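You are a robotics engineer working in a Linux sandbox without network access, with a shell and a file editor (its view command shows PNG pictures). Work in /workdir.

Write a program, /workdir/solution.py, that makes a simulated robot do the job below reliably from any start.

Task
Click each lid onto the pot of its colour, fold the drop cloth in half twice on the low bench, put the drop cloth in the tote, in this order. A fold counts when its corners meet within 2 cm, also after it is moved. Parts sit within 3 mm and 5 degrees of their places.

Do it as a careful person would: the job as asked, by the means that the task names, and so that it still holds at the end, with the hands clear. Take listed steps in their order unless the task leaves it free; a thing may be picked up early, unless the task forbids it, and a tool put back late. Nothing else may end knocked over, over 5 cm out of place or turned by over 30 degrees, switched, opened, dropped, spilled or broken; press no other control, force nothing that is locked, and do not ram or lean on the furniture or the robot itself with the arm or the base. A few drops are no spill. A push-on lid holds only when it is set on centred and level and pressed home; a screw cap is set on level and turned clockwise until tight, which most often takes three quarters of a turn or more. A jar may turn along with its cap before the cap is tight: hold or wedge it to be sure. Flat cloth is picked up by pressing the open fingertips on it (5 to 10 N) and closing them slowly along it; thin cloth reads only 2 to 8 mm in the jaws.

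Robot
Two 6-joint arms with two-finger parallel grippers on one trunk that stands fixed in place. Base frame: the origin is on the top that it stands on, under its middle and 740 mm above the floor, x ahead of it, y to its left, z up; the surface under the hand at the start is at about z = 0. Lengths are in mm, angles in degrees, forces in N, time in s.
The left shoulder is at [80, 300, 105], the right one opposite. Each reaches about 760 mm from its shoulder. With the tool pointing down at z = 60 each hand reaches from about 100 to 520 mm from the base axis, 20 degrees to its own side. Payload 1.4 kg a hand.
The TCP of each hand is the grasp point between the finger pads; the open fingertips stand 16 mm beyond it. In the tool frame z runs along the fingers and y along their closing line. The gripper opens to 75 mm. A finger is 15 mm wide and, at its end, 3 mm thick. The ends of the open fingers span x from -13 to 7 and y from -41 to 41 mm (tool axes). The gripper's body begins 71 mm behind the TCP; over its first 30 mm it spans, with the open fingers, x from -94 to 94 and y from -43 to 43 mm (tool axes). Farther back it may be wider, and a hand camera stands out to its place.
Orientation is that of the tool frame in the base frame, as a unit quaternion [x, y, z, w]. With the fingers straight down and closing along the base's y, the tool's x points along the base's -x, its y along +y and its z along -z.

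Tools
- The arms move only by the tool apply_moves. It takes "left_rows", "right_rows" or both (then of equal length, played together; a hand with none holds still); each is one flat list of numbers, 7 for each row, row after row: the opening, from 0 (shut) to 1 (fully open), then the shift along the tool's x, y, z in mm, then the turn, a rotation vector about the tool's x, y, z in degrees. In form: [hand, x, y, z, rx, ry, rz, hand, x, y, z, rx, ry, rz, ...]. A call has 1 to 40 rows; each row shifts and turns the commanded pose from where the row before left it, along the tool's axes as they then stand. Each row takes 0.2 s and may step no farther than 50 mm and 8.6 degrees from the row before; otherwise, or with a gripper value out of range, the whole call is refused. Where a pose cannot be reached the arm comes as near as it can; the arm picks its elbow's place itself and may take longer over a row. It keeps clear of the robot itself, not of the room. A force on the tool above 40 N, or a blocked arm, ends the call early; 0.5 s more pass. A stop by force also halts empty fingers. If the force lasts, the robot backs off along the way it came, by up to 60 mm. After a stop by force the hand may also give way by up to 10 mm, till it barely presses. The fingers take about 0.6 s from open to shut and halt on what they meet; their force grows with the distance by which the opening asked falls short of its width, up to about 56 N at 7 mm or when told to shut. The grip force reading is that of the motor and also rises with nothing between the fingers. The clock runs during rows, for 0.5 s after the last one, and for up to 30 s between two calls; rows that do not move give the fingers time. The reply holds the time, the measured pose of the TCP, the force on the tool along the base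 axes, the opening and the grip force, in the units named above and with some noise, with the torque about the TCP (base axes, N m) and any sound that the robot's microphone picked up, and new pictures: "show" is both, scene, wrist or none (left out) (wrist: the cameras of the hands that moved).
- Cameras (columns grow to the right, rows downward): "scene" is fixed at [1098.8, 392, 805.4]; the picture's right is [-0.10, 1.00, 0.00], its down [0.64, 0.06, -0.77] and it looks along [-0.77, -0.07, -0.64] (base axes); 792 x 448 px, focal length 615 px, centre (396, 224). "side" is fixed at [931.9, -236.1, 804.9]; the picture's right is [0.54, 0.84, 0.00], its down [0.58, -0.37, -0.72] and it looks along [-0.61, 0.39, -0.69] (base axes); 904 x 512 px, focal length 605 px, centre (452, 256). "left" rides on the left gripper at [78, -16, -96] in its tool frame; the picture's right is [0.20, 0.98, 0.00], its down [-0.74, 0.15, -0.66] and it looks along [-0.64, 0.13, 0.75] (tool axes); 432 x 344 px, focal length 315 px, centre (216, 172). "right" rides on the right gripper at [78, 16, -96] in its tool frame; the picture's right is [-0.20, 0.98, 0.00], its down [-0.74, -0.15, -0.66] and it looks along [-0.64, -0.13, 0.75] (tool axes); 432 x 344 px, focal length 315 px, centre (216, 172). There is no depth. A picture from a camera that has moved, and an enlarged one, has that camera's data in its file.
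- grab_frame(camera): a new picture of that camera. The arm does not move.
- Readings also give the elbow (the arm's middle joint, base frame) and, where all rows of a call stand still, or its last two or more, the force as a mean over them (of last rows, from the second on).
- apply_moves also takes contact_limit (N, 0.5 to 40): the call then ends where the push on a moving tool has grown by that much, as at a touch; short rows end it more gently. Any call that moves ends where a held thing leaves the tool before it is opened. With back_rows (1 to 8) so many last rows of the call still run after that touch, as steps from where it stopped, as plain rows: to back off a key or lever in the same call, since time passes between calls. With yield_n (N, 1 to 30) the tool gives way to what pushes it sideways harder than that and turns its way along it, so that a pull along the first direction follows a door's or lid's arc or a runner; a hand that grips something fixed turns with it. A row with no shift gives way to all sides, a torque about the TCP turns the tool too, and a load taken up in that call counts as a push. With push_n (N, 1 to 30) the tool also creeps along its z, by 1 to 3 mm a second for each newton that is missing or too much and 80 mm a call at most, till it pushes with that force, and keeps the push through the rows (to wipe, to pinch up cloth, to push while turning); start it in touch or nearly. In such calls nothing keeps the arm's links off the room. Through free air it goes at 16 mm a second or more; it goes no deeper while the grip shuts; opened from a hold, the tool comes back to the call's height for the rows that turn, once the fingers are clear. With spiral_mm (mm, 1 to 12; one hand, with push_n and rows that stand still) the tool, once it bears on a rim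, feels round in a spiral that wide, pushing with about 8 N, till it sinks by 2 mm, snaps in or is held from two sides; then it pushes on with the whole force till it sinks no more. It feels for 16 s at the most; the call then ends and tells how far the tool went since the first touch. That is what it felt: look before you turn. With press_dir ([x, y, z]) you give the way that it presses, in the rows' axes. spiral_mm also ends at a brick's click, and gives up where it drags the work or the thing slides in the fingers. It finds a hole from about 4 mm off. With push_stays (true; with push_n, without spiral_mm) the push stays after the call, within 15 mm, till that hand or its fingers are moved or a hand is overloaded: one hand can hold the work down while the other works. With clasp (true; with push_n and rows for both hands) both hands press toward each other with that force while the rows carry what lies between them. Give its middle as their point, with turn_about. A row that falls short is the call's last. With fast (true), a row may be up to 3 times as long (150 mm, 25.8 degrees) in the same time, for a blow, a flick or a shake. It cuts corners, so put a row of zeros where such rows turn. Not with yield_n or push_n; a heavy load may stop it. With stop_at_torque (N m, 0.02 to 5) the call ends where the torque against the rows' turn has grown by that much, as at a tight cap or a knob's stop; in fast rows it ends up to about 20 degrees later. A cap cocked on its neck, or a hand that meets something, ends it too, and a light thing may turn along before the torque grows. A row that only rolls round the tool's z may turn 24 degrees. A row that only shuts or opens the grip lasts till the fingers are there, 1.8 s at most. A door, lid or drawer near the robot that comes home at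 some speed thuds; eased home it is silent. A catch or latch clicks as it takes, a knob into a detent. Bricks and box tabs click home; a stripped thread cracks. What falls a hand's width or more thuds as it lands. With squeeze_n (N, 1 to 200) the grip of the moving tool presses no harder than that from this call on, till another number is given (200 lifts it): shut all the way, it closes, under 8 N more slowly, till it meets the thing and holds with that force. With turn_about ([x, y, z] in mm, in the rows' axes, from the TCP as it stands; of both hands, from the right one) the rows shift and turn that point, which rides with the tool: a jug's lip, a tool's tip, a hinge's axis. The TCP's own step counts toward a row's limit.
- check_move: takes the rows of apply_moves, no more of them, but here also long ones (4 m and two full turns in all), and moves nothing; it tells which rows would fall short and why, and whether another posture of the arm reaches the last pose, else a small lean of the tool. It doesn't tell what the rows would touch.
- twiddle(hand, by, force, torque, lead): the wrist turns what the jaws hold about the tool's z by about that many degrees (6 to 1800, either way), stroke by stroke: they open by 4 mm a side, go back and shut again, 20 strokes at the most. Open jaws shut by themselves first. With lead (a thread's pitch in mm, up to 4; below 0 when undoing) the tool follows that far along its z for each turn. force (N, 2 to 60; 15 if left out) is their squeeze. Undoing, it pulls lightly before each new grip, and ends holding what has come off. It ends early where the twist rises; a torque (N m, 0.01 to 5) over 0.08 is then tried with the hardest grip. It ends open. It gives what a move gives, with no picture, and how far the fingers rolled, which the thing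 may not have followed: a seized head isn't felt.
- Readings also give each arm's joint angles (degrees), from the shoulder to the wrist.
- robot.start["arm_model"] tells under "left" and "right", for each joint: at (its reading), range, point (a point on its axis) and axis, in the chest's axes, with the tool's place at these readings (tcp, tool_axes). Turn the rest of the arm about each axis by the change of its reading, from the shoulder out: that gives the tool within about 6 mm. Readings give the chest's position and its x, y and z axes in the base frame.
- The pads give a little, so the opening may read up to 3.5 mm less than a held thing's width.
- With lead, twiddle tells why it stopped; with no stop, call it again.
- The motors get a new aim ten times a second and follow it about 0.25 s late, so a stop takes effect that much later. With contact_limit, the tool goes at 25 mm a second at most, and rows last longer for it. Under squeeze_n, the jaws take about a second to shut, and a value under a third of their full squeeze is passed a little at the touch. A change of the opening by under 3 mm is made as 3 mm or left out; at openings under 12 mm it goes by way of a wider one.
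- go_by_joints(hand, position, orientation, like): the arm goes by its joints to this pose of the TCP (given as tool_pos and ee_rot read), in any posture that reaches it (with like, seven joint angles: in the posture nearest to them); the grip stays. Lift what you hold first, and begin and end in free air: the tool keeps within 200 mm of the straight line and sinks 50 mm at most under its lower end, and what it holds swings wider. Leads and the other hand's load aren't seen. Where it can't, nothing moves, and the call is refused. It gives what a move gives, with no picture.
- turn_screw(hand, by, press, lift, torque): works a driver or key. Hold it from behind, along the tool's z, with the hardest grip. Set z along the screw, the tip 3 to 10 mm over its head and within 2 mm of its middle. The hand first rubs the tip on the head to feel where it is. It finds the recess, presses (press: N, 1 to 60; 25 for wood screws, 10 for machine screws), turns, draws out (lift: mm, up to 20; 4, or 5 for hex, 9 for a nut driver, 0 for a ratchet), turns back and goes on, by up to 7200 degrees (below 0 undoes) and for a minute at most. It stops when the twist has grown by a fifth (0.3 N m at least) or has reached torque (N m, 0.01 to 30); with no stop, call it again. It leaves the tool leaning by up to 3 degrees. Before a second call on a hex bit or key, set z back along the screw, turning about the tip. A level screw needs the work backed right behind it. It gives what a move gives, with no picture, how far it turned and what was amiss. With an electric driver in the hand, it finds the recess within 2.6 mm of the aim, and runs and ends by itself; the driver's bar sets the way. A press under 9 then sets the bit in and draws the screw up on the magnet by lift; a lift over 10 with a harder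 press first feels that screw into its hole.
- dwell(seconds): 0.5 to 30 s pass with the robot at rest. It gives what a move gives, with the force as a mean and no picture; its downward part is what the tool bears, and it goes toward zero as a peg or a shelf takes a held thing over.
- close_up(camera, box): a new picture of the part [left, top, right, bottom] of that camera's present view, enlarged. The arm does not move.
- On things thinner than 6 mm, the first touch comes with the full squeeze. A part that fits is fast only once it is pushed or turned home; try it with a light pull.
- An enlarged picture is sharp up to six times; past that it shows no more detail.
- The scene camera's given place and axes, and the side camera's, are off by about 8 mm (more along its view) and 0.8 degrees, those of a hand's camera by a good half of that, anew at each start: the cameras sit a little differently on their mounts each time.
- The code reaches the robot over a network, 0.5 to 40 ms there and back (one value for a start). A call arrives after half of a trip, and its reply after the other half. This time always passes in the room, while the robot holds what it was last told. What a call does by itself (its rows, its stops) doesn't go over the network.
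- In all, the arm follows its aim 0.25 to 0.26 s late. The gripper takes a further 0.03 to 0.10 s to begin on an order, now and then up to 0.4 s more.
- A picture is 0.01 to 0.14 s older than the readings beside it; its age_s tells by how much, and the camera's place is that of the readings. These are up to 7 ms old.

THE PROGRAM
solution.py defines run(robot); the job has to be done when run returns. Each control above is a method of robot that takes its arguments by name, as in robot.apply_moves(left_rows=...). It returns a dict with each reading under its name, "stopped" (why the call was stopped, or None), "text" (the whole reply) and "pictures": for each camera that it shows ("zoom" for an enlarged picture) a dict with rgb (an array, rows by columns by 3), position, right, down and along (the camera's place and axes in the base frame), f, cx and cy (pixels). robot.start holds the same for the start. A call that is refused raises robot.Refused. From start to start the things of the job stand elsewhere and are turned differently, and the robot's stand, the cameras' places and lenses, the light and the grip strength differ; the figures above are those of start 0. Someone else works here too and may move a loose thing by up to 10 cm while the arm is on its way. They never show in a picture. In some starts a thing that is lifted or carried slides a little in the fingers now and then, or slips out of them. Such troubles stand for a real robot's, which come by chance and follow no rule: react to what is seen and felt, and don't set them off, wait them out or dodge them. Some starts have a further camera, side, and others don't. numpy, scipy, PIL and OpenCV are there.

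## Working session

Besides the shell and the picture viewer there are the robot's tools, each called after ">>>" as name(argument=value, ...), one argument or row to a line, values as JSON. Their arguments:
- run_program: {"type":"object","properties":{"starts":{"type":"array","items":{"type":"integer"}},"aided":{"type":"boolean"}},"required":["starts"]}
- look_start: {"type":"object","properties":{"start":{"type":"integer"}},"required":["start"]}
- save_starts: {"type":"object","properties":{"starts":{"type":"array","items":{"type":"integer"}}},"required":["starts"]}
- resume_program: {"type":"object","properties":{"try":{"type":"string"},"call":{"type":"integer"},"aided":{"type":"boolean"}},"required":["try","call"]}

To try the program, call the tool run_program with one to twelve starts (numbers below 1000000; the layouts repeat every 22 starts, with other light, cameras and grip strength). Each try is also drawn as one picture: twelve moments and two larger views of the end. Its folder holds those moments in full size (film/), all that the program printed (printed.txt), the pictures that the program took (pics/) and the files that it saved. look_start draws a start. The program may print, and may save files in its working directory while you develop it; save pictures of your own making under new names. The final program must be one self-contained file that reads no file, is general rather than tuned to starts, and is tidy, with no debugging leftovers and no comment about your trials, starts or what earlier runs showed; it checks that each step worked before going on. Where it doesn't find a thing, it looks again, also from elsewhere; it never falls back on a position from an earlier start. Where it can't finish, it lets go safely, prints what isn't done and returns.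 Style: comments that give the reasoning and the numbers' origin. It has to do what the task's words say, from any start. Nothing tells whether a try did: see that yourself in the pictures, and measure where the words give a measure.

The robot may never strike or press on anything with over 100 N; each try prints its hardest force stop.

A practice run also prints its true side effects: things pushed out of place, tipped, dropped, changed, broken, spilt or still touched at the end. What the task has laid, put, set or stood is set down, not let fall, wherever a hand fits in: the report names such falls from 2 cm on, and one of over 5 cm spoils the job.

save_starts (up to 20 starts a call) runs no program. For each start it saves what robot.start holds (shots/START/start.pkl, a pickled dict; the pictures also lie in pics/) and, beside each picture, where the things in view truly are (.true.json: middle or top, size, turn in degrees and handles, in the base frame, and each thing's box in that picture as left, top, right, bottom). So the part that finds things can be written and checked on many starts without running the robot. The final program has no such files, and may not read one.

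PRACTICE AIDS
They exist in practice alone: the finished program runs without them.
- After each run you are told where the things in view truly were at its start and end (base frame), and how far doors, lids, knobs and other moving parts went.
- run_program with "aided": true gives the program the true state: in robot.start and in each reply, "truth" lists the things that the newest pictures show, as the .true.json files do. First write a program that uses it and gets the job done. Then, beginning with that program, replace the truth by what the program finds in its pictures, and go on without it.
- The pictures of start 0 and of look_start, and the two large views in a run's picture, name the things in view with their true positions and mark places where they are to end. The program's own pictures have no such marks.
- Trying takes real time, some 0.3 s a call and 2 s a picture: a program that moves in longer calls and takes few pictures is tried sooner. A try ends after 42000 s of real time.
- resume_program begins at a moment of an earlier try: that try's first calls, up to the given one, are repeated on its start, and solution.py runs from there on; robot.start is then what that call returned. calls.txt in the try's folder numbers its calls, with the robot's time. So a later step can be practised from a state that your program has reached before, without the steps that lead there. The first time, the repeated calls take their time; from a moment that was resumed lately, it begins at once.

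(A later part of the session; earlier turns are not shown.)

```bash
cd /workdir; sh dev/ov.sh 103 | cut -c1-1500; tail -3 runs/103_start8/calls.txt; cat runs/103_start8/notes.txt | cut -c1-160; ps aux | head -20 | cut -c1-150
```

```text
== 103_start0: 
== 103_start1: 209 end r2r|209:   ## L2 L3 L4 74 -178 0 -108 -157 6 -12 -112 0 MAX 193 top 77.00 |229 tail 402 l0r r2r|229:   ## L2 L3 L4 -51 -354 0 -77 -356 195 21 -61 0 MAX 413 top 220.00|241 span 506 l0r r2r|241:   ## L2 L3 L4 41 -327 -198 14 -453 -27 72 -128 -282 MAX 454 top 5|246:   ## L2 L3 L4 202 -252 -126 378 -229 -58 0 -254 -126 MAX 446 top |271 span 273 l3F r2r|271:   ## L2 L3 L4 7 -82 423 -119 110 434 -39 20 83 MAX 463 top 586.00|296 tail 450 l3F r1r|296:   ## L2 L3 L4 -21 -77 335 -99 -106 69 125 182 14 MAX 437 top 349.|305 span 500 l3F r1r|305:   ## L2 L3 L4 -131 309 270 25 141 24 -21 -137 218 MAX 462 top 564|310:   ## L2 L3 L4 393 -13 104 104 43 0 -30 -228 65 MAX 476 top 135.00|337 span 358 l3F r2F|337:   ## L2 L3 L4 -36 17 439 60 -269 447 0 -239 -36 MAX 541 top 539.0|340:   ## L2 L3 L4 -4 87 429 -20 -211 454 -2 -194 -36 MAX 543 top 501.|345:   ## L2 L3 L4 -12 -211 228 -267 -51 239 -58 153 6 MAX 430 top 240|359:   ## L2 L3 L4 58 -27 433 -175 156 434 -127 121 -54 MAX 542 top 49|364:   ## L2 L3 L4 -19 -214 232 -272 -43 241 -65 159 7 MAX 438 top 242|368:   ## L2 L3 L4 20 -87 431 46 207 457 39 186 -32 MAX 538 top 513.00|373:   ## L2 L3 L4 160 169 223 251 -121 263 0 -188 7 MAX 447 top 264.0|387:   ## L2 L3 L4 -20 -42 424 2 -337 464 0 -340 -24 MAX 573 top 521.0|392:   ## L2 L3 L4 -24 -251 221 -325 -280 265 -350 -43 7 MAX 504 top 2|401 put |401:   ## L2 L3 L4 -9 -134 2 -340 -116 21 -353 -2 7 MAX 368 top 35.00 |435 nipped l0F r1F|435:   ## L2 L3 L4 9 -99 -2 -321 -42 10 -
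== 103_start14: 281 end r2r|281:   ## L2 L3 L4 142 -99 34 9 -205 -7 53 -93 -7 MAX 205 top 70.00 ti|300 tail 354 l0r r2r|300:   ## L2 L3 L4 -10 -192 85 7 -227 287 6 -26 8 MAX 366 top 329.00 t|317 span 501 l0r r2r|317:   ## L2 L3 L4 1 -352 -173 -15 -449 3 0 -128 -246 MAX 449 top 614.|322:   ## L2 L3 L4 227 -318 -109 362 -304 -61 0 -258 -105 MAX 477 top |345 span 303 l0r r1F|345:   ## L2 L3 L4 -38 -10 -373 4 -213 -475 -11 -265 -30 MAX 521 top 5|369 tail 450 l3r r1F|369:   ## L2 L3 L4 15 -237 -18 8 -15 -18 72 30 335 MAX 446 top 357.00 |380 span 532 l3r r1F|380:   ## L2 L3 L4 -156 249 270 -114 119 3 -31 -214 253 MAX 481 top 57|385:   ## L2 L3 L4 314 62 118 89 37 14 9 -303 67 MAX 478 top 148.00 ti|411 span 335 l0F r1F|411:   ## L2 L3 L4 80 -27 -471 49 -199 -437 -6 -295 -18 MAX 533 top 56|414:   ## L2 L3 L4 -4 -80 -471 3 -245 -411 -2 -303 13 MAX 533 top 517.|419:   ## L2 L3 L4 0 -228 -232 169 -212 -246 299 -49 -10 MAX 414 top 2|433:   ## L2 L3 L4 -9 -56 -473 47 -238 -422 -3 -306 0 MAX 535 top 490.|438:   ## L2 L3 L4 -247 -9 -221 -183 -247 -236 -15 -299 -17 MAX 424 to|452:   ## L2 L3 L4 -10 -64 -471 46 -260 -412 -2 -301 8 MAX 534 top 492|457:   ## L2 L3 L4 -247 -8 -220 -184 -257 -235 -14 -299 -19 MAX 424 to|471:   ## L2 L3 L4 -7 -72 -471 54 -274 -403 -1 -301 12 MAX 535 top 494|476:   ## L2 L3 L4 -252 -2 -213 -193 -254 -228 -15 -298 -17 MAX 427 to|521 tail 450 l0F r2N|521:   ## L2 L3 L4 -149 2 -366 -258 -149 -352 -69 -64 -324 MAX 461 top|534 span 592 l0F r2N|534:   ## L2 L3 L4 -358 12
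== 103_start15: 237 end l2r|237:   ## L2 L3 L4 57 -180 13 -104 -151 7 -7 -102 0 MAX 190 top 79.00 |258 tail 317 l2r r1r|258:   ## L2 L3 L4 38 -263 0 60 -241 194 39 49 5 MAX 347 top 217.00 ti|270 span 438 l2r r0r|270:   ## L2 L3 L4 32 -259 -213 -11 -361 -23 34 35 -121 MAX 411 top 58|275:   ## L2 L3 L4 0 -317 -93 -218 -291 -35 85 -51 -47 MAX 386 top 132|292 !! no corner of the cloth lies flat |294:   ## L2 L3 L4 0 -316 -30 -218 -289 28 92 -41 2 MAX 398 top 96.00 |322 end l3N|322:   ## L2 L3 L4 9 -304 -20 -224 -331 -26 94 -34 8 MAX 437 top 92.00|345 tail 450 l3N r1r|345:   ## L2 L3 L4 75 -245 348 15 -229 32 157 -6 0 MAX 432 top 349.00 |355 span 519 l3N r1r|355:   ## L2 L3 L4 -445 120 128 -279 125 -157 21 -39 86 MAX 494 top 57|360:   ## L2 L3 L4 -287 -325 56 0 -296 -13 -18 90 49 MAX 495 top 123.0|377 !! the cloth was not carried through: stopped in row 13 (right han|379:   ## L2 L3 L4 215 19 350 339 69 36 -82 -132 19 MAX 470 top 354.00|404 tail 450 l3N r1r|404:   ## L2 L3 L4 123 -182 353 0 -236 42 111 83 1 MAX 441 top 356.00 |415 span 531 l3N r1r|415:   ## L2 L3 L4 -385 245 136 -205 238 -140 -23 -29 127 MAX 476 top |420:   ## L2 L3 L4 -278 -332 61 0 -309 -13 -54 69 72 MAX 459 top 124.0|444 !! the cloth was not carried through: out of reach |446:   ## L2 L3 L4 -264 -325 70 7 -292 11 -70 77 -2 MAX 452 top 109.00|473 tail 450 l3N r1r|473:   ## L2 L3 L4 100 -187 361 -8 -191 47 119 68 0 MAX 443 top 364.00|482 span 487 l3N r1r|482:   ## L2 L3 L4 -405 -134 161 -349 17 -133 -1 -42 88 MAX
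== 103_start16: 195 end l2N|195:   ## L2 L3 L4 174 -184 1 -5 -239 4 49 -87 0 MAX 253 top 97.00 tip|215 tail 450 l2N r0r|215:   ## L2 L3 L4 -74 -374 2 -37 -324 324 76 -209 -26 MAX 460 top 355|228 span 566 l2N r0r|228:   ## L2 L3 L4 272 -221 -233 477 -305 15 102 -158 -223 MAX 567 top|233:   ## L2 L3 L4 357 -13 -132 449 -296 -50 209 61 -133 MAX 541 top 1|258 span 328 l2N r3F|258:   ## L2 L3 L4 9 -20 472 -20 -306 490 0 -351 11 MAX 578 top 549.00|
== 103_start17: 
== 103_start20: 
== 103_start21: 203 end l2r|203:   ## L2 L3 L4 75 -192 0 -96 -195 24 1 -114 0 MAX 219 top 84.00 ti|223 tail 370 l2r r0r|223:   ## L2 L3 L4 -80 -148 53 -136 -185 310 3 -123 2 MAX 386 top 318.|234 span 459 l2r r0r|234:   ## L2 L3 L4 49 -202 -139 8 -406 -17 -88 -84 -190 MAX 407 top 59|239:   ## L2 L3 L4 -124 -198 -98 -362 -206 -26 5 -165 -103 MAX 417 top|256 !! no corner of the cloth lies flat |258:   ## L2 L3 L4 -149 -271 5 -385 -280 76 -17 -237 0 MAX 482 top 77.|298 end l2N|298:   ## L2 L3 L4 -153 -266 6 -437 -337 8 -11 -241 0 MAX 552 top 70.0|319 tail 331 l2N r0r|319:   ## L2 L3 L4 102 -132 134 101 -134 318 69 -104 0 MAX 360 top 377|330 span 429 l2N r0r|330:   ## L2 L3 L4 41 -165 30 38 -347 11 30 -29 -103 MAX 349 top 581.0|335:   ## L2 L3 L4 -166 -89 -22 -346 -247 12 0 -108 -56 MAX 425 top 13|352 !! no corner of the cloth lies flat |354:   ## L2 L3 L4 -174 -138 -44 -338 -319 -1 0 -162 -69 MAX 464 top 8|375 tail 344 l2N r0N|375:   ## L2 L3 L4 -18 -116 140 71 -130 314 87 -89 -18 MAX 347 top 380|388 span 483 l2N r0N|388:   ## L2 L3 L4 380 -111 -233 406 -84 -46 115 -47 -225 MAX 460 top |393:   ## L2 L3 L4 -218 -383 -124 -319 -299 -59 0 -230 -126 MAX 457 to|415 span 274 l1F r0r|415:   ## L2 L3 L4 -23 -37 -446 92 280 -454 102 238 0 MAX 541 top 556.|439 tail 450 l1F r3r|439:   ## L2 L3 L4 7 -267 -21 -44 -17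 -17 -58 31 331 MAX 466 top 365.0|450 span 539 l1F r3r|450:   ## L2 L3 L4 249 195 239 115 125 37 11 -238 234 MAX 495 top 585.|455:   ## L2 L3 L4 -322 73 104 -119 49 4 -15 -312 63 
== 103_start3: 254 end l0r|254:   ## L2 L3 L4 59 -193 -10 -125 -155 -7 -45 -82 -10 MAX 202 top 71|275 tail 357 l0r r2N|275:   ## L2 L3 L4 -21 -138 -145 -10 -324 -138 53 38 -88 MAX 372 top 2|288 span 500 l0r r2N|288:   ## L2 L3 L4 -264 -21 -181 -489 26 73 -41 -27 -72 MAX 496 top 58|293:   ## L2 L3 L4 -223 149 -83 -475 9 29 -57 0 -83 MAX 476 top 156.00|318 span 334 l3F r2N|318:   ## L2 L3 L4 6 -61 455 27 -357 460 12 -348 -15 MAX 583 top 537.0|343 tail 425 l3F r1r|343:   ## L2 L3 L4 7 -131 337 33 -66 12 -95 95 -11 MAX 427 top 361.00 |357 span 569 l3F r1r|357:   ## L2 L3 L4 -35 383 238 -42 139 22 -14 -140 247 MAX 523 top 575|362:   ## L2 L3 L4 407 57 66 91 52 -6 -28 -209 99 MAX 511 top 129.00 t|397 span 328 l3F r2F|397:   ## L2 L3 L4 49 -40 456 39 -328 447 -1 -350 -9 MAX 561 top 553.0|400:   ## L2 L3 L4 48 -28 458 -26 -328 458 -3 -347 -1 MAX 564 top 507.|405:   ## L2 L3 L4 262 -56 242 226 -356 220 0 -353 1 MAX 476 top 259.0|418 put |418:   ## L2 L3 L4 -10 -154 2 -336 -133 29 -346 7 2 MAX 373 top 34.00 |449 nipped l0F r1F|449:   ## L2 L3 L4 -4 -113 -11 -329 -72 16 -319 43 0 MAX 352 top 33.00|453:   ## L2 L3 L4 27 35 -468 40 -307 -487 24 -317 -6 MAX 581 top 509.|458:   ## L2 L3 L4 -244 37 -258 -264 -305 -256 -17 -314 -22 MAX 480 to|482 placed l0F r1F|482:   ## L2 L3 L4 -15 38 -25 -357 35 -25 -330 26 -5 MAX 360 top 26.00|486 folded |486:   ## L2 L3 L4 -13 2 -12 -357 -2 -11 -342 4 -2 MAX 357 top 18.00 t|497 patted |497:   ## L2 L3 L4 -11 4 -12 -362 0 -12 -346 8 -3 MAX 362 top 18.00 t
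== 103_start6: 232 end r2r|232:   ## L2 L3 L4 66 -204 55 -130 -206 16 -27 -125 0 MAX 244 top 83.0|252 tail 450 l0N r2r|252:   ## L2 L3 L4 0 -354 47 8 -318 283 86 -226 -9 MAX 425 top 334.00 |265 span 578 l0N r2r|265:   ## L2 L3 L4 311 -301 -178 296 -447 -26 23 -254 -226 MAX 537 top|270:   ## L2 L3 L4 391 161 -131 417 317 -25 288 3 -134 MAX 524 top 142|294 span 334 l0N r1F|294:   ## L2 L3 L4 40 -13 -474 -135 292 -486 -143 253 -11 MAX 583 top |318 tail 450 l3r r1F|318:   ## L2 L3 L4 0 -202 -65 -139 -44 -65 -104 90 286 MAX 468 top 354|329 span 548 l3r r1F|329:   ## L2 L3 L4 -282 169 225 -155 113 -5 -8 -254 214 MAX 505 top 57|334:   ## L2 L3 L4 18 -252 109 117 -30 6 -241 184 73 MAX 509 top 126.0|351 !! no corner of the cloth lies flat |353:   ## L2 L3 L4 15 -264 9 113 -33 4 -259 155 72 MAX 504 top 79.00 t|375 tail 450 l3r r1F|375:   ## L2 L3 L4 4 -191 -47 -72 -21 -47 -19 115 303 MAX 465 top 353.|387 span 554 l3r r1F|387:   ## L2 L3 L4 -209 219 230 -102 114 -12 -5 -252 219 MAX 514 top 5|392:   ## L2 L3 L4 31 -269 109 103 -21 0 -267 140 74 MAX 507 top 132.0|430 span 451 l2N r1r|430:   ## L2 L3 L4 -53 348 3 -64 310 328 2 -99 316 MAX 549 top 549.00 |455 tail 450 l2N r0r|455:   ## L2 L3 L4 -198 -239 7 -225 -212 348 -8 -120 -13 MAX 465 top 3|468 span 585 l2N r0r|468:   ## L2 L3 L4 -269 29 -155 -531 1 45 -122 55 -200 MAX 533 top 589|473:   ## L2 L3 L4 -223 -154 -107 -448 -285 35 -8 -196 -85 MAX 532 top|490 !! no corner of the cloth lies flat |492:   ## L2 L3 L4 -211 -221 -13 -430 -335 12
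== 103_start8: 
== 103_start9: 269 end l0r|269:   ## L2 L3 L4 122 -150 19 -63 -205 6 5 -120 -2 MAX 214 top 87.00 |289 tail 230 l0r r2r|289:   ## L2 L3 L4 -19 -20 -183 -115 -206 -186 -53 -77 -168 MAX 300 to|305 span 428 l0r r2r|305:   ## L2 L3 L4 3 -123 -139 -23 -386 -4 -36 -70 -152 MAX 386 top 62|310:   ## L2 L3 L4 -130 55 -50 -405 -67 18 -62 50 -45 MAX 411 top 136.|335 span 315 l3F r2r|335:   ## L2 L3 L4 -8 -59 451 -224 120 436 -125 109 64 MAX 505 top 555|360 tail 450 l3F r1r|360:   ## L2 L3 L4 -34 100 352 -39 -9 34 -6 -191 0 MAX 458 top 366.00 |374 span 586 l3F r1r|374:   ## L2 L3 L4 -216 298 237 -8 173 6 7 -191 232 MAX 538 top 561.00|379:   ## L2 L3 L4 379 83 58 83 65 -4 11 -295 37 MAX 527 top 105.00 ti|399 !! no corner of the cloth lies flat |401:   ## L2 L3 L4 -40 -373 68 32 -88 8 -282 40 10 MAX 482 top 87.00 t|420 tail 440 l3F r1N|420:   ## L2 L3 L4 -29 -16 349 -1 -134 37 -113 -263 17 MAX 422 top 365|434 span 588 l3F r1N|434:   ## L2 L3 L4 -240 266 257 -35 132 21 0 -226 272 MAX 548 top 548.|439:   ## L2 L3 L4 -65 -399 70 50 -112 1 -290 90 68 MAX 538 top 87.00 |464 span 332 l3F r2F|464:   ## L2 L3 L4 119 25 393 60 -267 415 0 -208 -58 MAX 521 top 556.0|467:   ## L2 L3 L4 32 -77 410 -68 227 407 -48 141 -69 MAX 533 top 508.|472:   ## L2 L3 L4 190 89 229 241 -226 231 0 -203 -11 MAX 423 top 255.|476:   ## L2 L3 L4 29 -68 411 -157 191 427 -120 138 -53 MAX 529 top 48|479:   ## L2 L3 L4 224 113 203 271 -205 237 0 -201 -4 MAX 438 top 247.|493:   ## L2 L3 L4 27 -62 404 -148 207 428 -105 152 -52 M
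204 394.6 s apply_moves
205 396.3 s apply_moves
206 397.0 s apply_moves
8: tote 1.00 [484.8 197.    0. ]
47: green right 20.00 -30.00 -30.00
50: lid seen 0.98 [ 502.9 -541.    11.3] [-0.3  0. ]
52: lid seen 1.00 [ 502.9 -541.    11.3] [-0.3 -0. ]
55: grip 49.00 [-0.4 -1.8 -0.7]
57: off pot [ -2.2   1.  -14.7] tilt [-0.6  0.6] grip [ 3.5  0.4 17.7]
59: off pot [ 0.7 -0.3 -6.5] tilt [-1.4  1.5] grip [ 4.   0.5 18. ]
64: off pot [-0.7  1.  -3. ] tilt [-0.3 -0.2] grip [ 3.5 -0.  18.2]
69: off pot [-1.3 -1.1 -4.3] tilt [-0.9 -0.1] grip [ 3.2  0.3 18.3]
74: off pot [ 1.1  0.6 -3.6] tilt [-0.6 -0.2] grip [ 2.9 -0.  18.1]
79: off pot [ 0.4 -0.4 -3.2] tilt [-0.8  0.1] grip [ 3.   0.3 18.3]
81: off pot [-1.1  0.9  7.3] tilt [ 1.2 -0.1] grip [ 3.5 -0.2 17.8]
86:    ! 134.80 None ['heard: snap']
86: pressed 22 [-1.4, -1.3, 22.0] heard: snap
90: on pot 0.95 [ 0.1  0.1 -0.7] [-0.4 -0.4]
90: blue right 55.00 -30.00 -20.00
93: lid seen 0.00 [ 599.7 -571.8    7.9] [20.   7.5]
95: trouble: the blue lid is not where it was 
106: trouble: the blue lid lies out of reach 
116: trouble: the blue lid lies out of reach 
126: trouble: the blue lid lies out of reach 
136: trouble: the blue lid lies out of reach 
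146: trouble: the blue lid lies out of reach 
156: trouble: the blue lid lies out of reach 
166: trouble: the blue lid lies out of reach 
176: yellow right 15.00 -110.00 -20.00
179: lid seen 1.00 [ 319.6 -561.1    9.1] [ 14.8 -13.8]
181: lid seen 1.00 [ 319.6 -561.1    9.1] [ 14.8 -13.7]
185: grip 49.00 [-0.3 -1.4 -1.4]
187: off pot [ -0.8   1.4 -16.7] tilt [-0.4  0.4] grip [ 4.2 -0.5 16.1]
189: off pot [-1.4  0.1 -3. ] tilt [ 0.  -0.3] grip [ 4.2 -0.5 16.1]
194: off pot [-0.2  0.7 -1.1] tilt [ 0.5 -0.4] grip [ 4.1 -0.4 15.9]
196: off pot [-1.1  1.   4. ] tilt [ 1.  -0.5] grip [ 4.2 -0.3 16.1]
197:    ! 386.20 None ['heard: snap']
197: pressed 6 [-0.2, 1.4, 5.9] heard: snap
201: on pot 0.98 [ 0.2 -0.  -1.1] [-0.2  0.4]
201: red right 30.00 -20.00 -20.00
204: lid seen 1.00 [ 428.9 -554.7   11.7] [-0.1  0.1]
USER       PID %CPU %MEM    VSZ   RSS TTY      STAT START   TIME COMMAND
root         1  0.5  0.3  67292 14424 ?        S<Ll Jan02   2:31 /process_api --firecracker-init --addr 0.0.0.0:2024 --max-ws-buffer-size 32768 --bloc
root         2  0.0  0.0      0     0 ?        S    Jan02   0:00 [kthreadd]
root         3  0.0  0.0      0     0 ?        S    Jan02   0:00 [pool_workqueue_release]
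root         4  0.0  0.0      0     0 ?        I<   Jan02   0:00 [kworker/R-rcu_gp]
root         5  0.0  0.0      0     0 ?        I<   Jan02   0:00 [kworker/R-sync_wq]
root         6  0.0  0.0      0     0 ?        I<   Jan02   0:00 [kworker/R-kvfree_rcu_reclaim]
root         7  0.0  0.0      0     0 ?        I<   Jan02   0:00 [kworker/R-slub_flushwq]
root         8  0.0  0.0      0     0 ?        I<   Jan02   0:00 [kworker/R-netns]
root        10  0.0  0.0      0     0 ?        I<   Jan02   0:00 [kworker/0:0H-kblockd]
root        13  0.0  0.0      0     0 ?        I<   Jan02   0:00 [kworker/R-mm_percpu_wq]
root        14  0.0  0.0      0     0 ?        S    Jan02   0:00 [ksoftirqd/0]
root        15  0.0  0.0      0     0 ?        I    Jan02   0:03 [rcu_preempt]
root        16  0.0  0.0      0     0 ?        S    Jan02   0:00 [rcu_exp_par_gp_kthread_worker/0]
root        17  0.0  0.0      0     0 ?        S    Jan02   0:00 [rcu_exp_gp_kthread_worker]
root        18  0.0  0.0      0     0 ?        S    Jan02   0:00 [migration/0]
root        19  0.0  0.0      0     0 ?        I<   Jan02   0:00 [kworker/R-vmap_drain]
root        20  0.0  0.0      0     0 ?        I<   Jan02   0:00 [kworker/R-vmap_drain_helpers]
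root        21  0.0  0.0      0     0 ?        S    Jan02   0:00 [cpuhp/0]
root        22  0.0  0.0      0     0 ?        S    Jan02   0:00 [cpuhp/1]
```

```bash
cd /workdir; cat src/e_lids.py
```

```text
# ----------------------------------------------------------------------------
# The lids
# ----------------------------------------------------------------------------

LID_JAW = 64.0  # 7 mm of air on each side of a lid, and still clear of its neighbours
RIM = BOARD_TOP + Pot.HEIGHT
SINK = 7.0  # a centred lid drops this far over the rim; the snap is one more mm
MOST_LEAN = 47 * DEG  # a hand that leans more has its camera too low to see the lid from above


def lid_grip(foot, axes, yaw, lean):
    """Fingertip place and tool axes that hold a lid by its wall, the tips 2 mm above its
    foot. The pads' middle line slants 15 degrees to the tool."""
    ahead = 5 * np.tan(np.asarray(lean) - 15 * DEG)[..., None]
    return foot + (along(yaw) * ahead + 2 * UP) @ axes.T, axes @ tool_axes(yaw, lean)


class HeldLid(Lid):
    """A lid in the fingers; grip is its foot and its axes in the tool's frame."""

    def __init__(self, lid, arm):
        super().__init__(lid.colour, lid.place, [1.5, 1.5, 1.5, 2 * DEG, 2 * DEG, 1e-4])
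        place, tool = arm.pose
        # Shutting centres the lid between the pads.
        self.grip = (lid.place - place) @ tool * [1, 0, 1], tool.T @ lid.axes

    def ride(self, shot):
        axis = shot.tool @ self.grip[1][:, 2]
        tilt = unit(np.cross(UP, axis)) * np.arccos(np.clip(axis[2], -1, 1))
        self.pose.expected[:] = self.pose.value[:] = np.r_[shot.tcp + shot.tool @ self.grip[0], tilt]

    def measure(self, shot):
        """Takes the grip from the picture, since the lid may have slid. False if it is gone."""
        for reach in (6, 16):
            self.ride(shot)
            self.pose.give[:5] = np.repeat([reach / 4, reach / 3 * DEG], [3, 2])
            if quality(lock_on(shot, [self], [self.pose], reach)) > 0.5:
                self.grip = (self.place - shot.tcp) @ shot.tool, shot.tool.T @ self.axes
                return True
        return False

    def level_at(self, foot, yaw):
        """The hand's pose that holds the lid level, with its foot there."""
        tool = self.grip[1].T
        tool = turn(2, yaw + np.pi / 2 - heading(tool[:, 1])) @ tool
        return foot - tool @ self.grip[0], tool


class LidFitter(Surveyor):
    def look_closely(self, arm, held=None):
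        """A picture that ties the arm to the pots and lids right where it is."""
        shot = self.hand_shot(arm)
        shot.play.value[:] = arm.local
        shot.update()
        if held:
            held.ride(shot)
        if self.align(shot, 10, [held] if held else []):
            arm.local = shot.play.value.copy()
        return shot

    def plan_lid(self, lid, pot, tried):
        """The arm, the lean and the two yaws with the most room at the lid and at the pot."""
        yaws = np.arange(-180, 180, 10) * DEG
        best = None
        for arm, lean in itertools.product(self.arms, np.arange(-20, 61, 5) * DEG):
            costs = []
            for foot, axes, ignore in ((lid.place, lid.axes, [lid]),
                                       (at_height(pot.place, RIM - SINK), np.eye(3), [lid, pot])):
                tip, tool = lid_grip(foot, axes, yaws, lean + 0 * yaws)
                q = np.array([arm.for_tip(tip + up * UP, tool) for up in (0, 45, 75 - foot[2])])
                room = arm.room_in_joints(q).min(0) / DEG
                gap = self.clearance(arm, q[:2], LID_JAW, ignore, touch=4).min(0)
                cost = np.maximum(12 - room, 0) + np.maximum(10 - gap, 0)
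                cost += 2 * np.abs(q[0, :, 4]) + 1.5 * np.abs(q[0, :, 5])
                costs.append(np.where((room > 2.5) & (gap > 1), cost, np.inf))
            # A retry takes the lid another way.
            for tried_arm, tried_lean, tried_yaw in tried:
                costs[0] += 15 * (tried_arm is arm and abs(tried_lean - lean) < 8 * DEG) * (
                    np.abs(yaws - tried_yaw) < 25 * DEG)
            total = costs[0][:, None] + costs[1] + np.abs(yaws[:, None] - yaws)
            pick, place = np.unravel_index(total.argmin(), total.shape)
            cost = total.min() + abs(lean / DEG - 5) / 4 + norm(self.board - arm.base) / 15
            if np.isfinite(cost) and (best is None or cost < best[0]):
                best = cost, arm, lean, yaws[pick], yaws[place]
        if best is None:
            raise Trouble(f"the {lid.colour} lid lies out of reach")
        return best[1:]

    def pick_lid(self, arm, lid, yaw, lean):
        self.set_jaws({arm: LID_JAW})
        tip, tool = lid_grip(lid.place, lid.axes, yaw, lean)
        self.travel(arm, arm.for_tip(tip + 45 * lid.axes[:, 2], tool))
        earlier = [s for s in self.sightings if s.body is lid]
        for above in (18, 0):
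            shot = self.look_closely(arm)
            seen = match_all(shot, [lid], 4, self.bodies)
            note('lid seen', quality(seen), lid.place, lid.pose.value[3:5] / DEG)
            if quality(seen) > 0.4:
                adjust(earlier + seen, [lid.pose])
            elif above or lean < MOST_LEAN:
                raise Trouble(f"the {lid.colour} lid is not where it was")
            tip, tool = lid_grip(lid.place, lid.axes, yaw, lean)
            self.straight(arm, tip + above * lid.axes[:, 2] - tool @ TIP, tool, speed=45)
        self.settle(arm, tip, 2.5)
        held = HeldLid(lid, arm)
        self.set_jaws({arm: 0}, 5)
        self.wait(arm, 1)
        note('grip', arm.opening, arm.tip - tip)
        if not 43 < arm.opening < 53:
            raise Trouble(f"the fingers missed the {lid.colour} lid")
        return held

    def off_pot(self, arm, held, pot):
        """Looks, and gives the way from the lid's foot to the middle of the pot's rim."""
        shot = self.look_closely(arm, held)
        if arm.opening < 40 or not held.measure(shot):
            raise Trouble(f"the {held.colour} lid has slipped out")
        # The pot as this very picture shows it: what errors remain then cancel out.
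        seen = Pot(pot.colour, pot.place, [0.5, 0.5, 0.2, 1e-4, 1e-4, 1e-4])
        others = [body for body in self.bodies if body is not pot] + [held]
        sightings = trace([shot], seen, others, 3)
        if sightings and sightings[0].visible > 20 and quality(sightings) < 0.3:
            raise Trouble(f"the {held.colour} pot is not where it was")
        note('off pot', at_height(seen.place, RIM) - held.place, 'tilt', held.axes[:2, 2] / DEG, 'grip', held.grip[0])
        return at_height(seen.place, RIM) - held.place

    def dip(self, arm, depth):
        """Lowers the hand by the shoulder alone. That arc is nearly upright, and no other
        joint stirs in its friction."""
        step = depth / -arm.jacobian(arm.q, arm.tip)[2, 1]
        lead = np.sign(depth) * arm.friction(arm.q)[1]
        aim = arm.aim + np.eye(6)[1] * (step + lead - arm.lead[1])
        arm.lead[1] = lead
        self.send({arm: np.linspace(arm.aim, aim, 6)[1:]})

    def set_lid_on(self, arm, held, pot, yaw):
        """Centres the lid just above the rim and lets it down, till it drops over the rim."""
        for _ in range(5):
            for _ in range(6):
                shift = self.off_pot(arm, held, pot) + 3.5 * UP
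                tilt = norm(held.axes[:2, 2])
                if tilt > 3.2 * DEG or norm(shift) > 7:
                    self.straight(arm, *held.level_at(held.place + shift + UP, yaw), speed=30)
                elif norm(shift[:2]) > 0.9 or abs(shift[2]) > 2.5:
                    self.settle(arm, arm.tip + shift * [1, 1, abs(shift[2]) > 1.5], 0.6)
                else:
                    break
            self.dip(arm, 3.5 - shift[2] + SINK + 6)
            if self.off_pot(arm, held, pot)[2] > SINK / 2:
                return
            self.dip(arm, -SINK - 7)
        raise Trouble(f"the {held.colour} lid does not go over the rim")

    def press_home(self, arm, most):
        """Presses ever harder till the snap is heard."""
        self.sounds = ""
        for force in range(6, most + 1, 4):
            if not self.bear(arm, -force * UP):
                return "snap" in self.sounds
            if "snap" in self.sounds:
                break
        note('pressed', force, self.reply[arm.name + '_force'], self.sounds)
        self.bear(arm, 0 * UP)
        return "snap" in self.sounds

    def lid_on_pot(self, arm, pot):
        """The lid as seen on its pot, or None if it does not sit there, centred and level."""
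        lid = Lid(pot.colour, at_height(pot.place, RIM - SINK), [2, 2, 2, 3 * DEG, 3 * DEG, 1e-4])
        shot = self.look_closely(arm, None)
        sure = quality(lock_on(shot, [lid], [lid.pose], 6))
        off = lid.place - at_height(pot.place, RIM - SINK)
        note('on pot', sure, off, lid.pose.value[3:5] / DEG)
        sits = norm(off[:2]) < 3 and abs(off[2]) < 3 and norm(lid.axes[:2, 2]) < 5 * DEG
        return lid if sure > 0.5 and sits else None

    def press_with_fingertips(self, arm, lid):
        """A push on the lid's middle levels it, which the rigid grip may have kept it from."""
        self.set_jaws({arm: 0}, 4)
        top, tool = lid.place + Lid.HEIGHT * UP, arm.pose[1]
        self.straight(arm, top + 6 * UP - tool @ TIP, speed=40)
        self.settle(arm, top + 4 * UP, 1.5)
        self.dip(arm, 10)
        snapped = self.press_home(arm, 34)
        self.dip(arm, -28)
        self.set_jaws({arm: LID_JAW}, 3)
        return snapped

    def fit_lid(self, colour, tried):
        if colour not in self.lids or colour not in self.pots:
            raise Trouble(f"the {colour} lid or its pot is not in sight")
        lid, pot = self.lids[colour], self.pots[colour]
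        arm, lean, yaw, pot_yaw = self.plan_lid(lid, pot, tried)
        tried.append((arm, lean, yaw))
        note(colour, arm.name, lean / DEG, yaw / DEG, pot_yaw / DEG)
        self.park(square_round(self.board, 160, 40, 20), [self.other(arm)])
        try:
            held = self.pick_lid(arm, lid, yaw, lean)
            del self.lids[colour]
            self.things = self.bodies
            if lean > MOST_LEAN and self.bring_nearer(arm, lid):
                raise Trouble(f"the {colour} lid has to be taken anew")
            self.carry_lid(arm, held, lid, pot, pot_yaw)
            snapped = self.press_home(arm, 26)
        finally:
            self.set_jaws({arm: LID_JAW}, 3)
            self.dip(arm, -np.clip(85 - arm.tip[2], 5, 70))
        lid = self.lid_on_pot(arm, pot)
        for _ in range(2):
            if lid and not snapped:
                snapped = self.press_with_fingertips(arm, lid)
                lid = self.lid_on_pot(arm, pot)
        if not snapped:
            raise Trouble(f"the {colour} lid has not snapped on")
        self.capped[colour] = lid or Lid(colour, at_height(pot.place, RIM - SINK), Lid.GIVE)
        self.things = self.bodies

    def pass_through(self, arm, *poses):
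        lines = [pose_line(a, b) for a, b in zip((arm.pose, *poses), poses)]
        self.follow({arm: np.vstack([arm.inverse(*line) for line in lines])}, 90)

    def bring_nearer(self, arm, lid):
        """Sets the held lid down on a free spot of the board, tilted as it was. False if there is none."""
        (middle, yaw), (place, tool) = self.board_pose, arm.pose
        across = along(yaw + np.pi / 2)
        spots = at_height(middle + 42 * np.sign(across @ self.lid_side) * across
                          + np.outer(np.arange(-110, 111, 10), along(yaw)),
                          BOARD_TOP + 2 + Lid.RADIUS * norm(lid.axes[:2, 2]))
        turns = from_rotvec(np.outer(heading(spots - arm.base) - heading(lid.place - arm.base), UP))
        places, tools = spots + turns @ (place - lid.place), turns @ tool
        q = arm.inverse(places, tools)
        free = (arm.room_in_joints(q) > 8 * DEG) & (self.clearance(arm, q, LID_JAW, touch=4) > 2)
        for other in self.lids.values():
            free &= norm(spots - other.place) > 68
        note('nearer', free.astype(int))
        if not free.any():
            return False
        best = np.where(free, np.abs(norm(spots - arm.base) - 450), np.inf).argmin()
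        self.pass_through(arm, (place + 45 * UP, tool), (places[best] + 30 * UP, tools[best]),
                          (places[best], tools[best]))
        return True

    def carry_lid(self, arm, held, lid, pot, yaw):
        """Brings the lid onto its pot; if that fails, back down where it came from."""
        start = arm.pose
        above = RIM + 16
        lift = max(above + 25 * norm(lid.axes[:2, 2]) - lid.place[2], 12)
        raised = start[0] + lift * UP, start[1]
        try:
            self.pass_through(arm, raised, held.level_at(at_height(pot.place, above), yaw))
            self.set_lid_on(arm, held, pot, yaw)
        except Trouble:
            if arm.opening > 40:
                self.pass_through(arm, (arm.pose[0] + 12 * UP, arm.pose[1]), raised, start)
            raise

    def fit_lids(self):
        """Gives what could not be done."""
        undone = []
        for colour in sorted(HUES, key=lambda c: norm(self.pots[c].place) if c in self.pots else 0):
            tried = []
            for tries_left in range(7, -1, -1):
                try:
                    self.fit_lid(colour, tried)
                    break
                except SETBACKS as trouble:
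                    note('trouble:', trouble, '' if isinstance(trouble, Trouble) else traceback.format_exc())
                    if not tries_left:
                        undone.append(f"the {colour} lid is not on: {trouble}")
                    with suppress(*SETBACKS):
                        self.look_again(min(self.arms, key=lambda arm: norm(arm.base - self.board)))
        return undone
```

```bash
cd /workdir; cat dev/ov.sh; cat dev/nt.sh
```

```text
for d in runs/$1_*; do echo "== ${d##*/}: $(grep -E '##|TROUBLE' $d/notes.txt | grep -v -E '## (flaps|trouble|hang|half)' | sed -E 's/^([0-9]+): ## /\1 /; s/ t=[0-9]+ \[\[.*\]\] sides \[[^]]*\]//; s/\(.([lr]).,\s*([0-9]), ([0-9]+), [0-9.]+, .([FNr]).\)/\1\2\4/g; s/[][,]//g; s/: TROUBLE/ !!/' | cut -c1-70 | tr '\n' '|')"; done
cd /workdir; cat runs/$1*/notes.txt | grep -v ': carry' | sed -E "s/sides \[[^]]*\]//; s/, /,/g; s/  +/ /g; s/angle 90 straight 0.00 //" | cut -c1-${2:-170}
```

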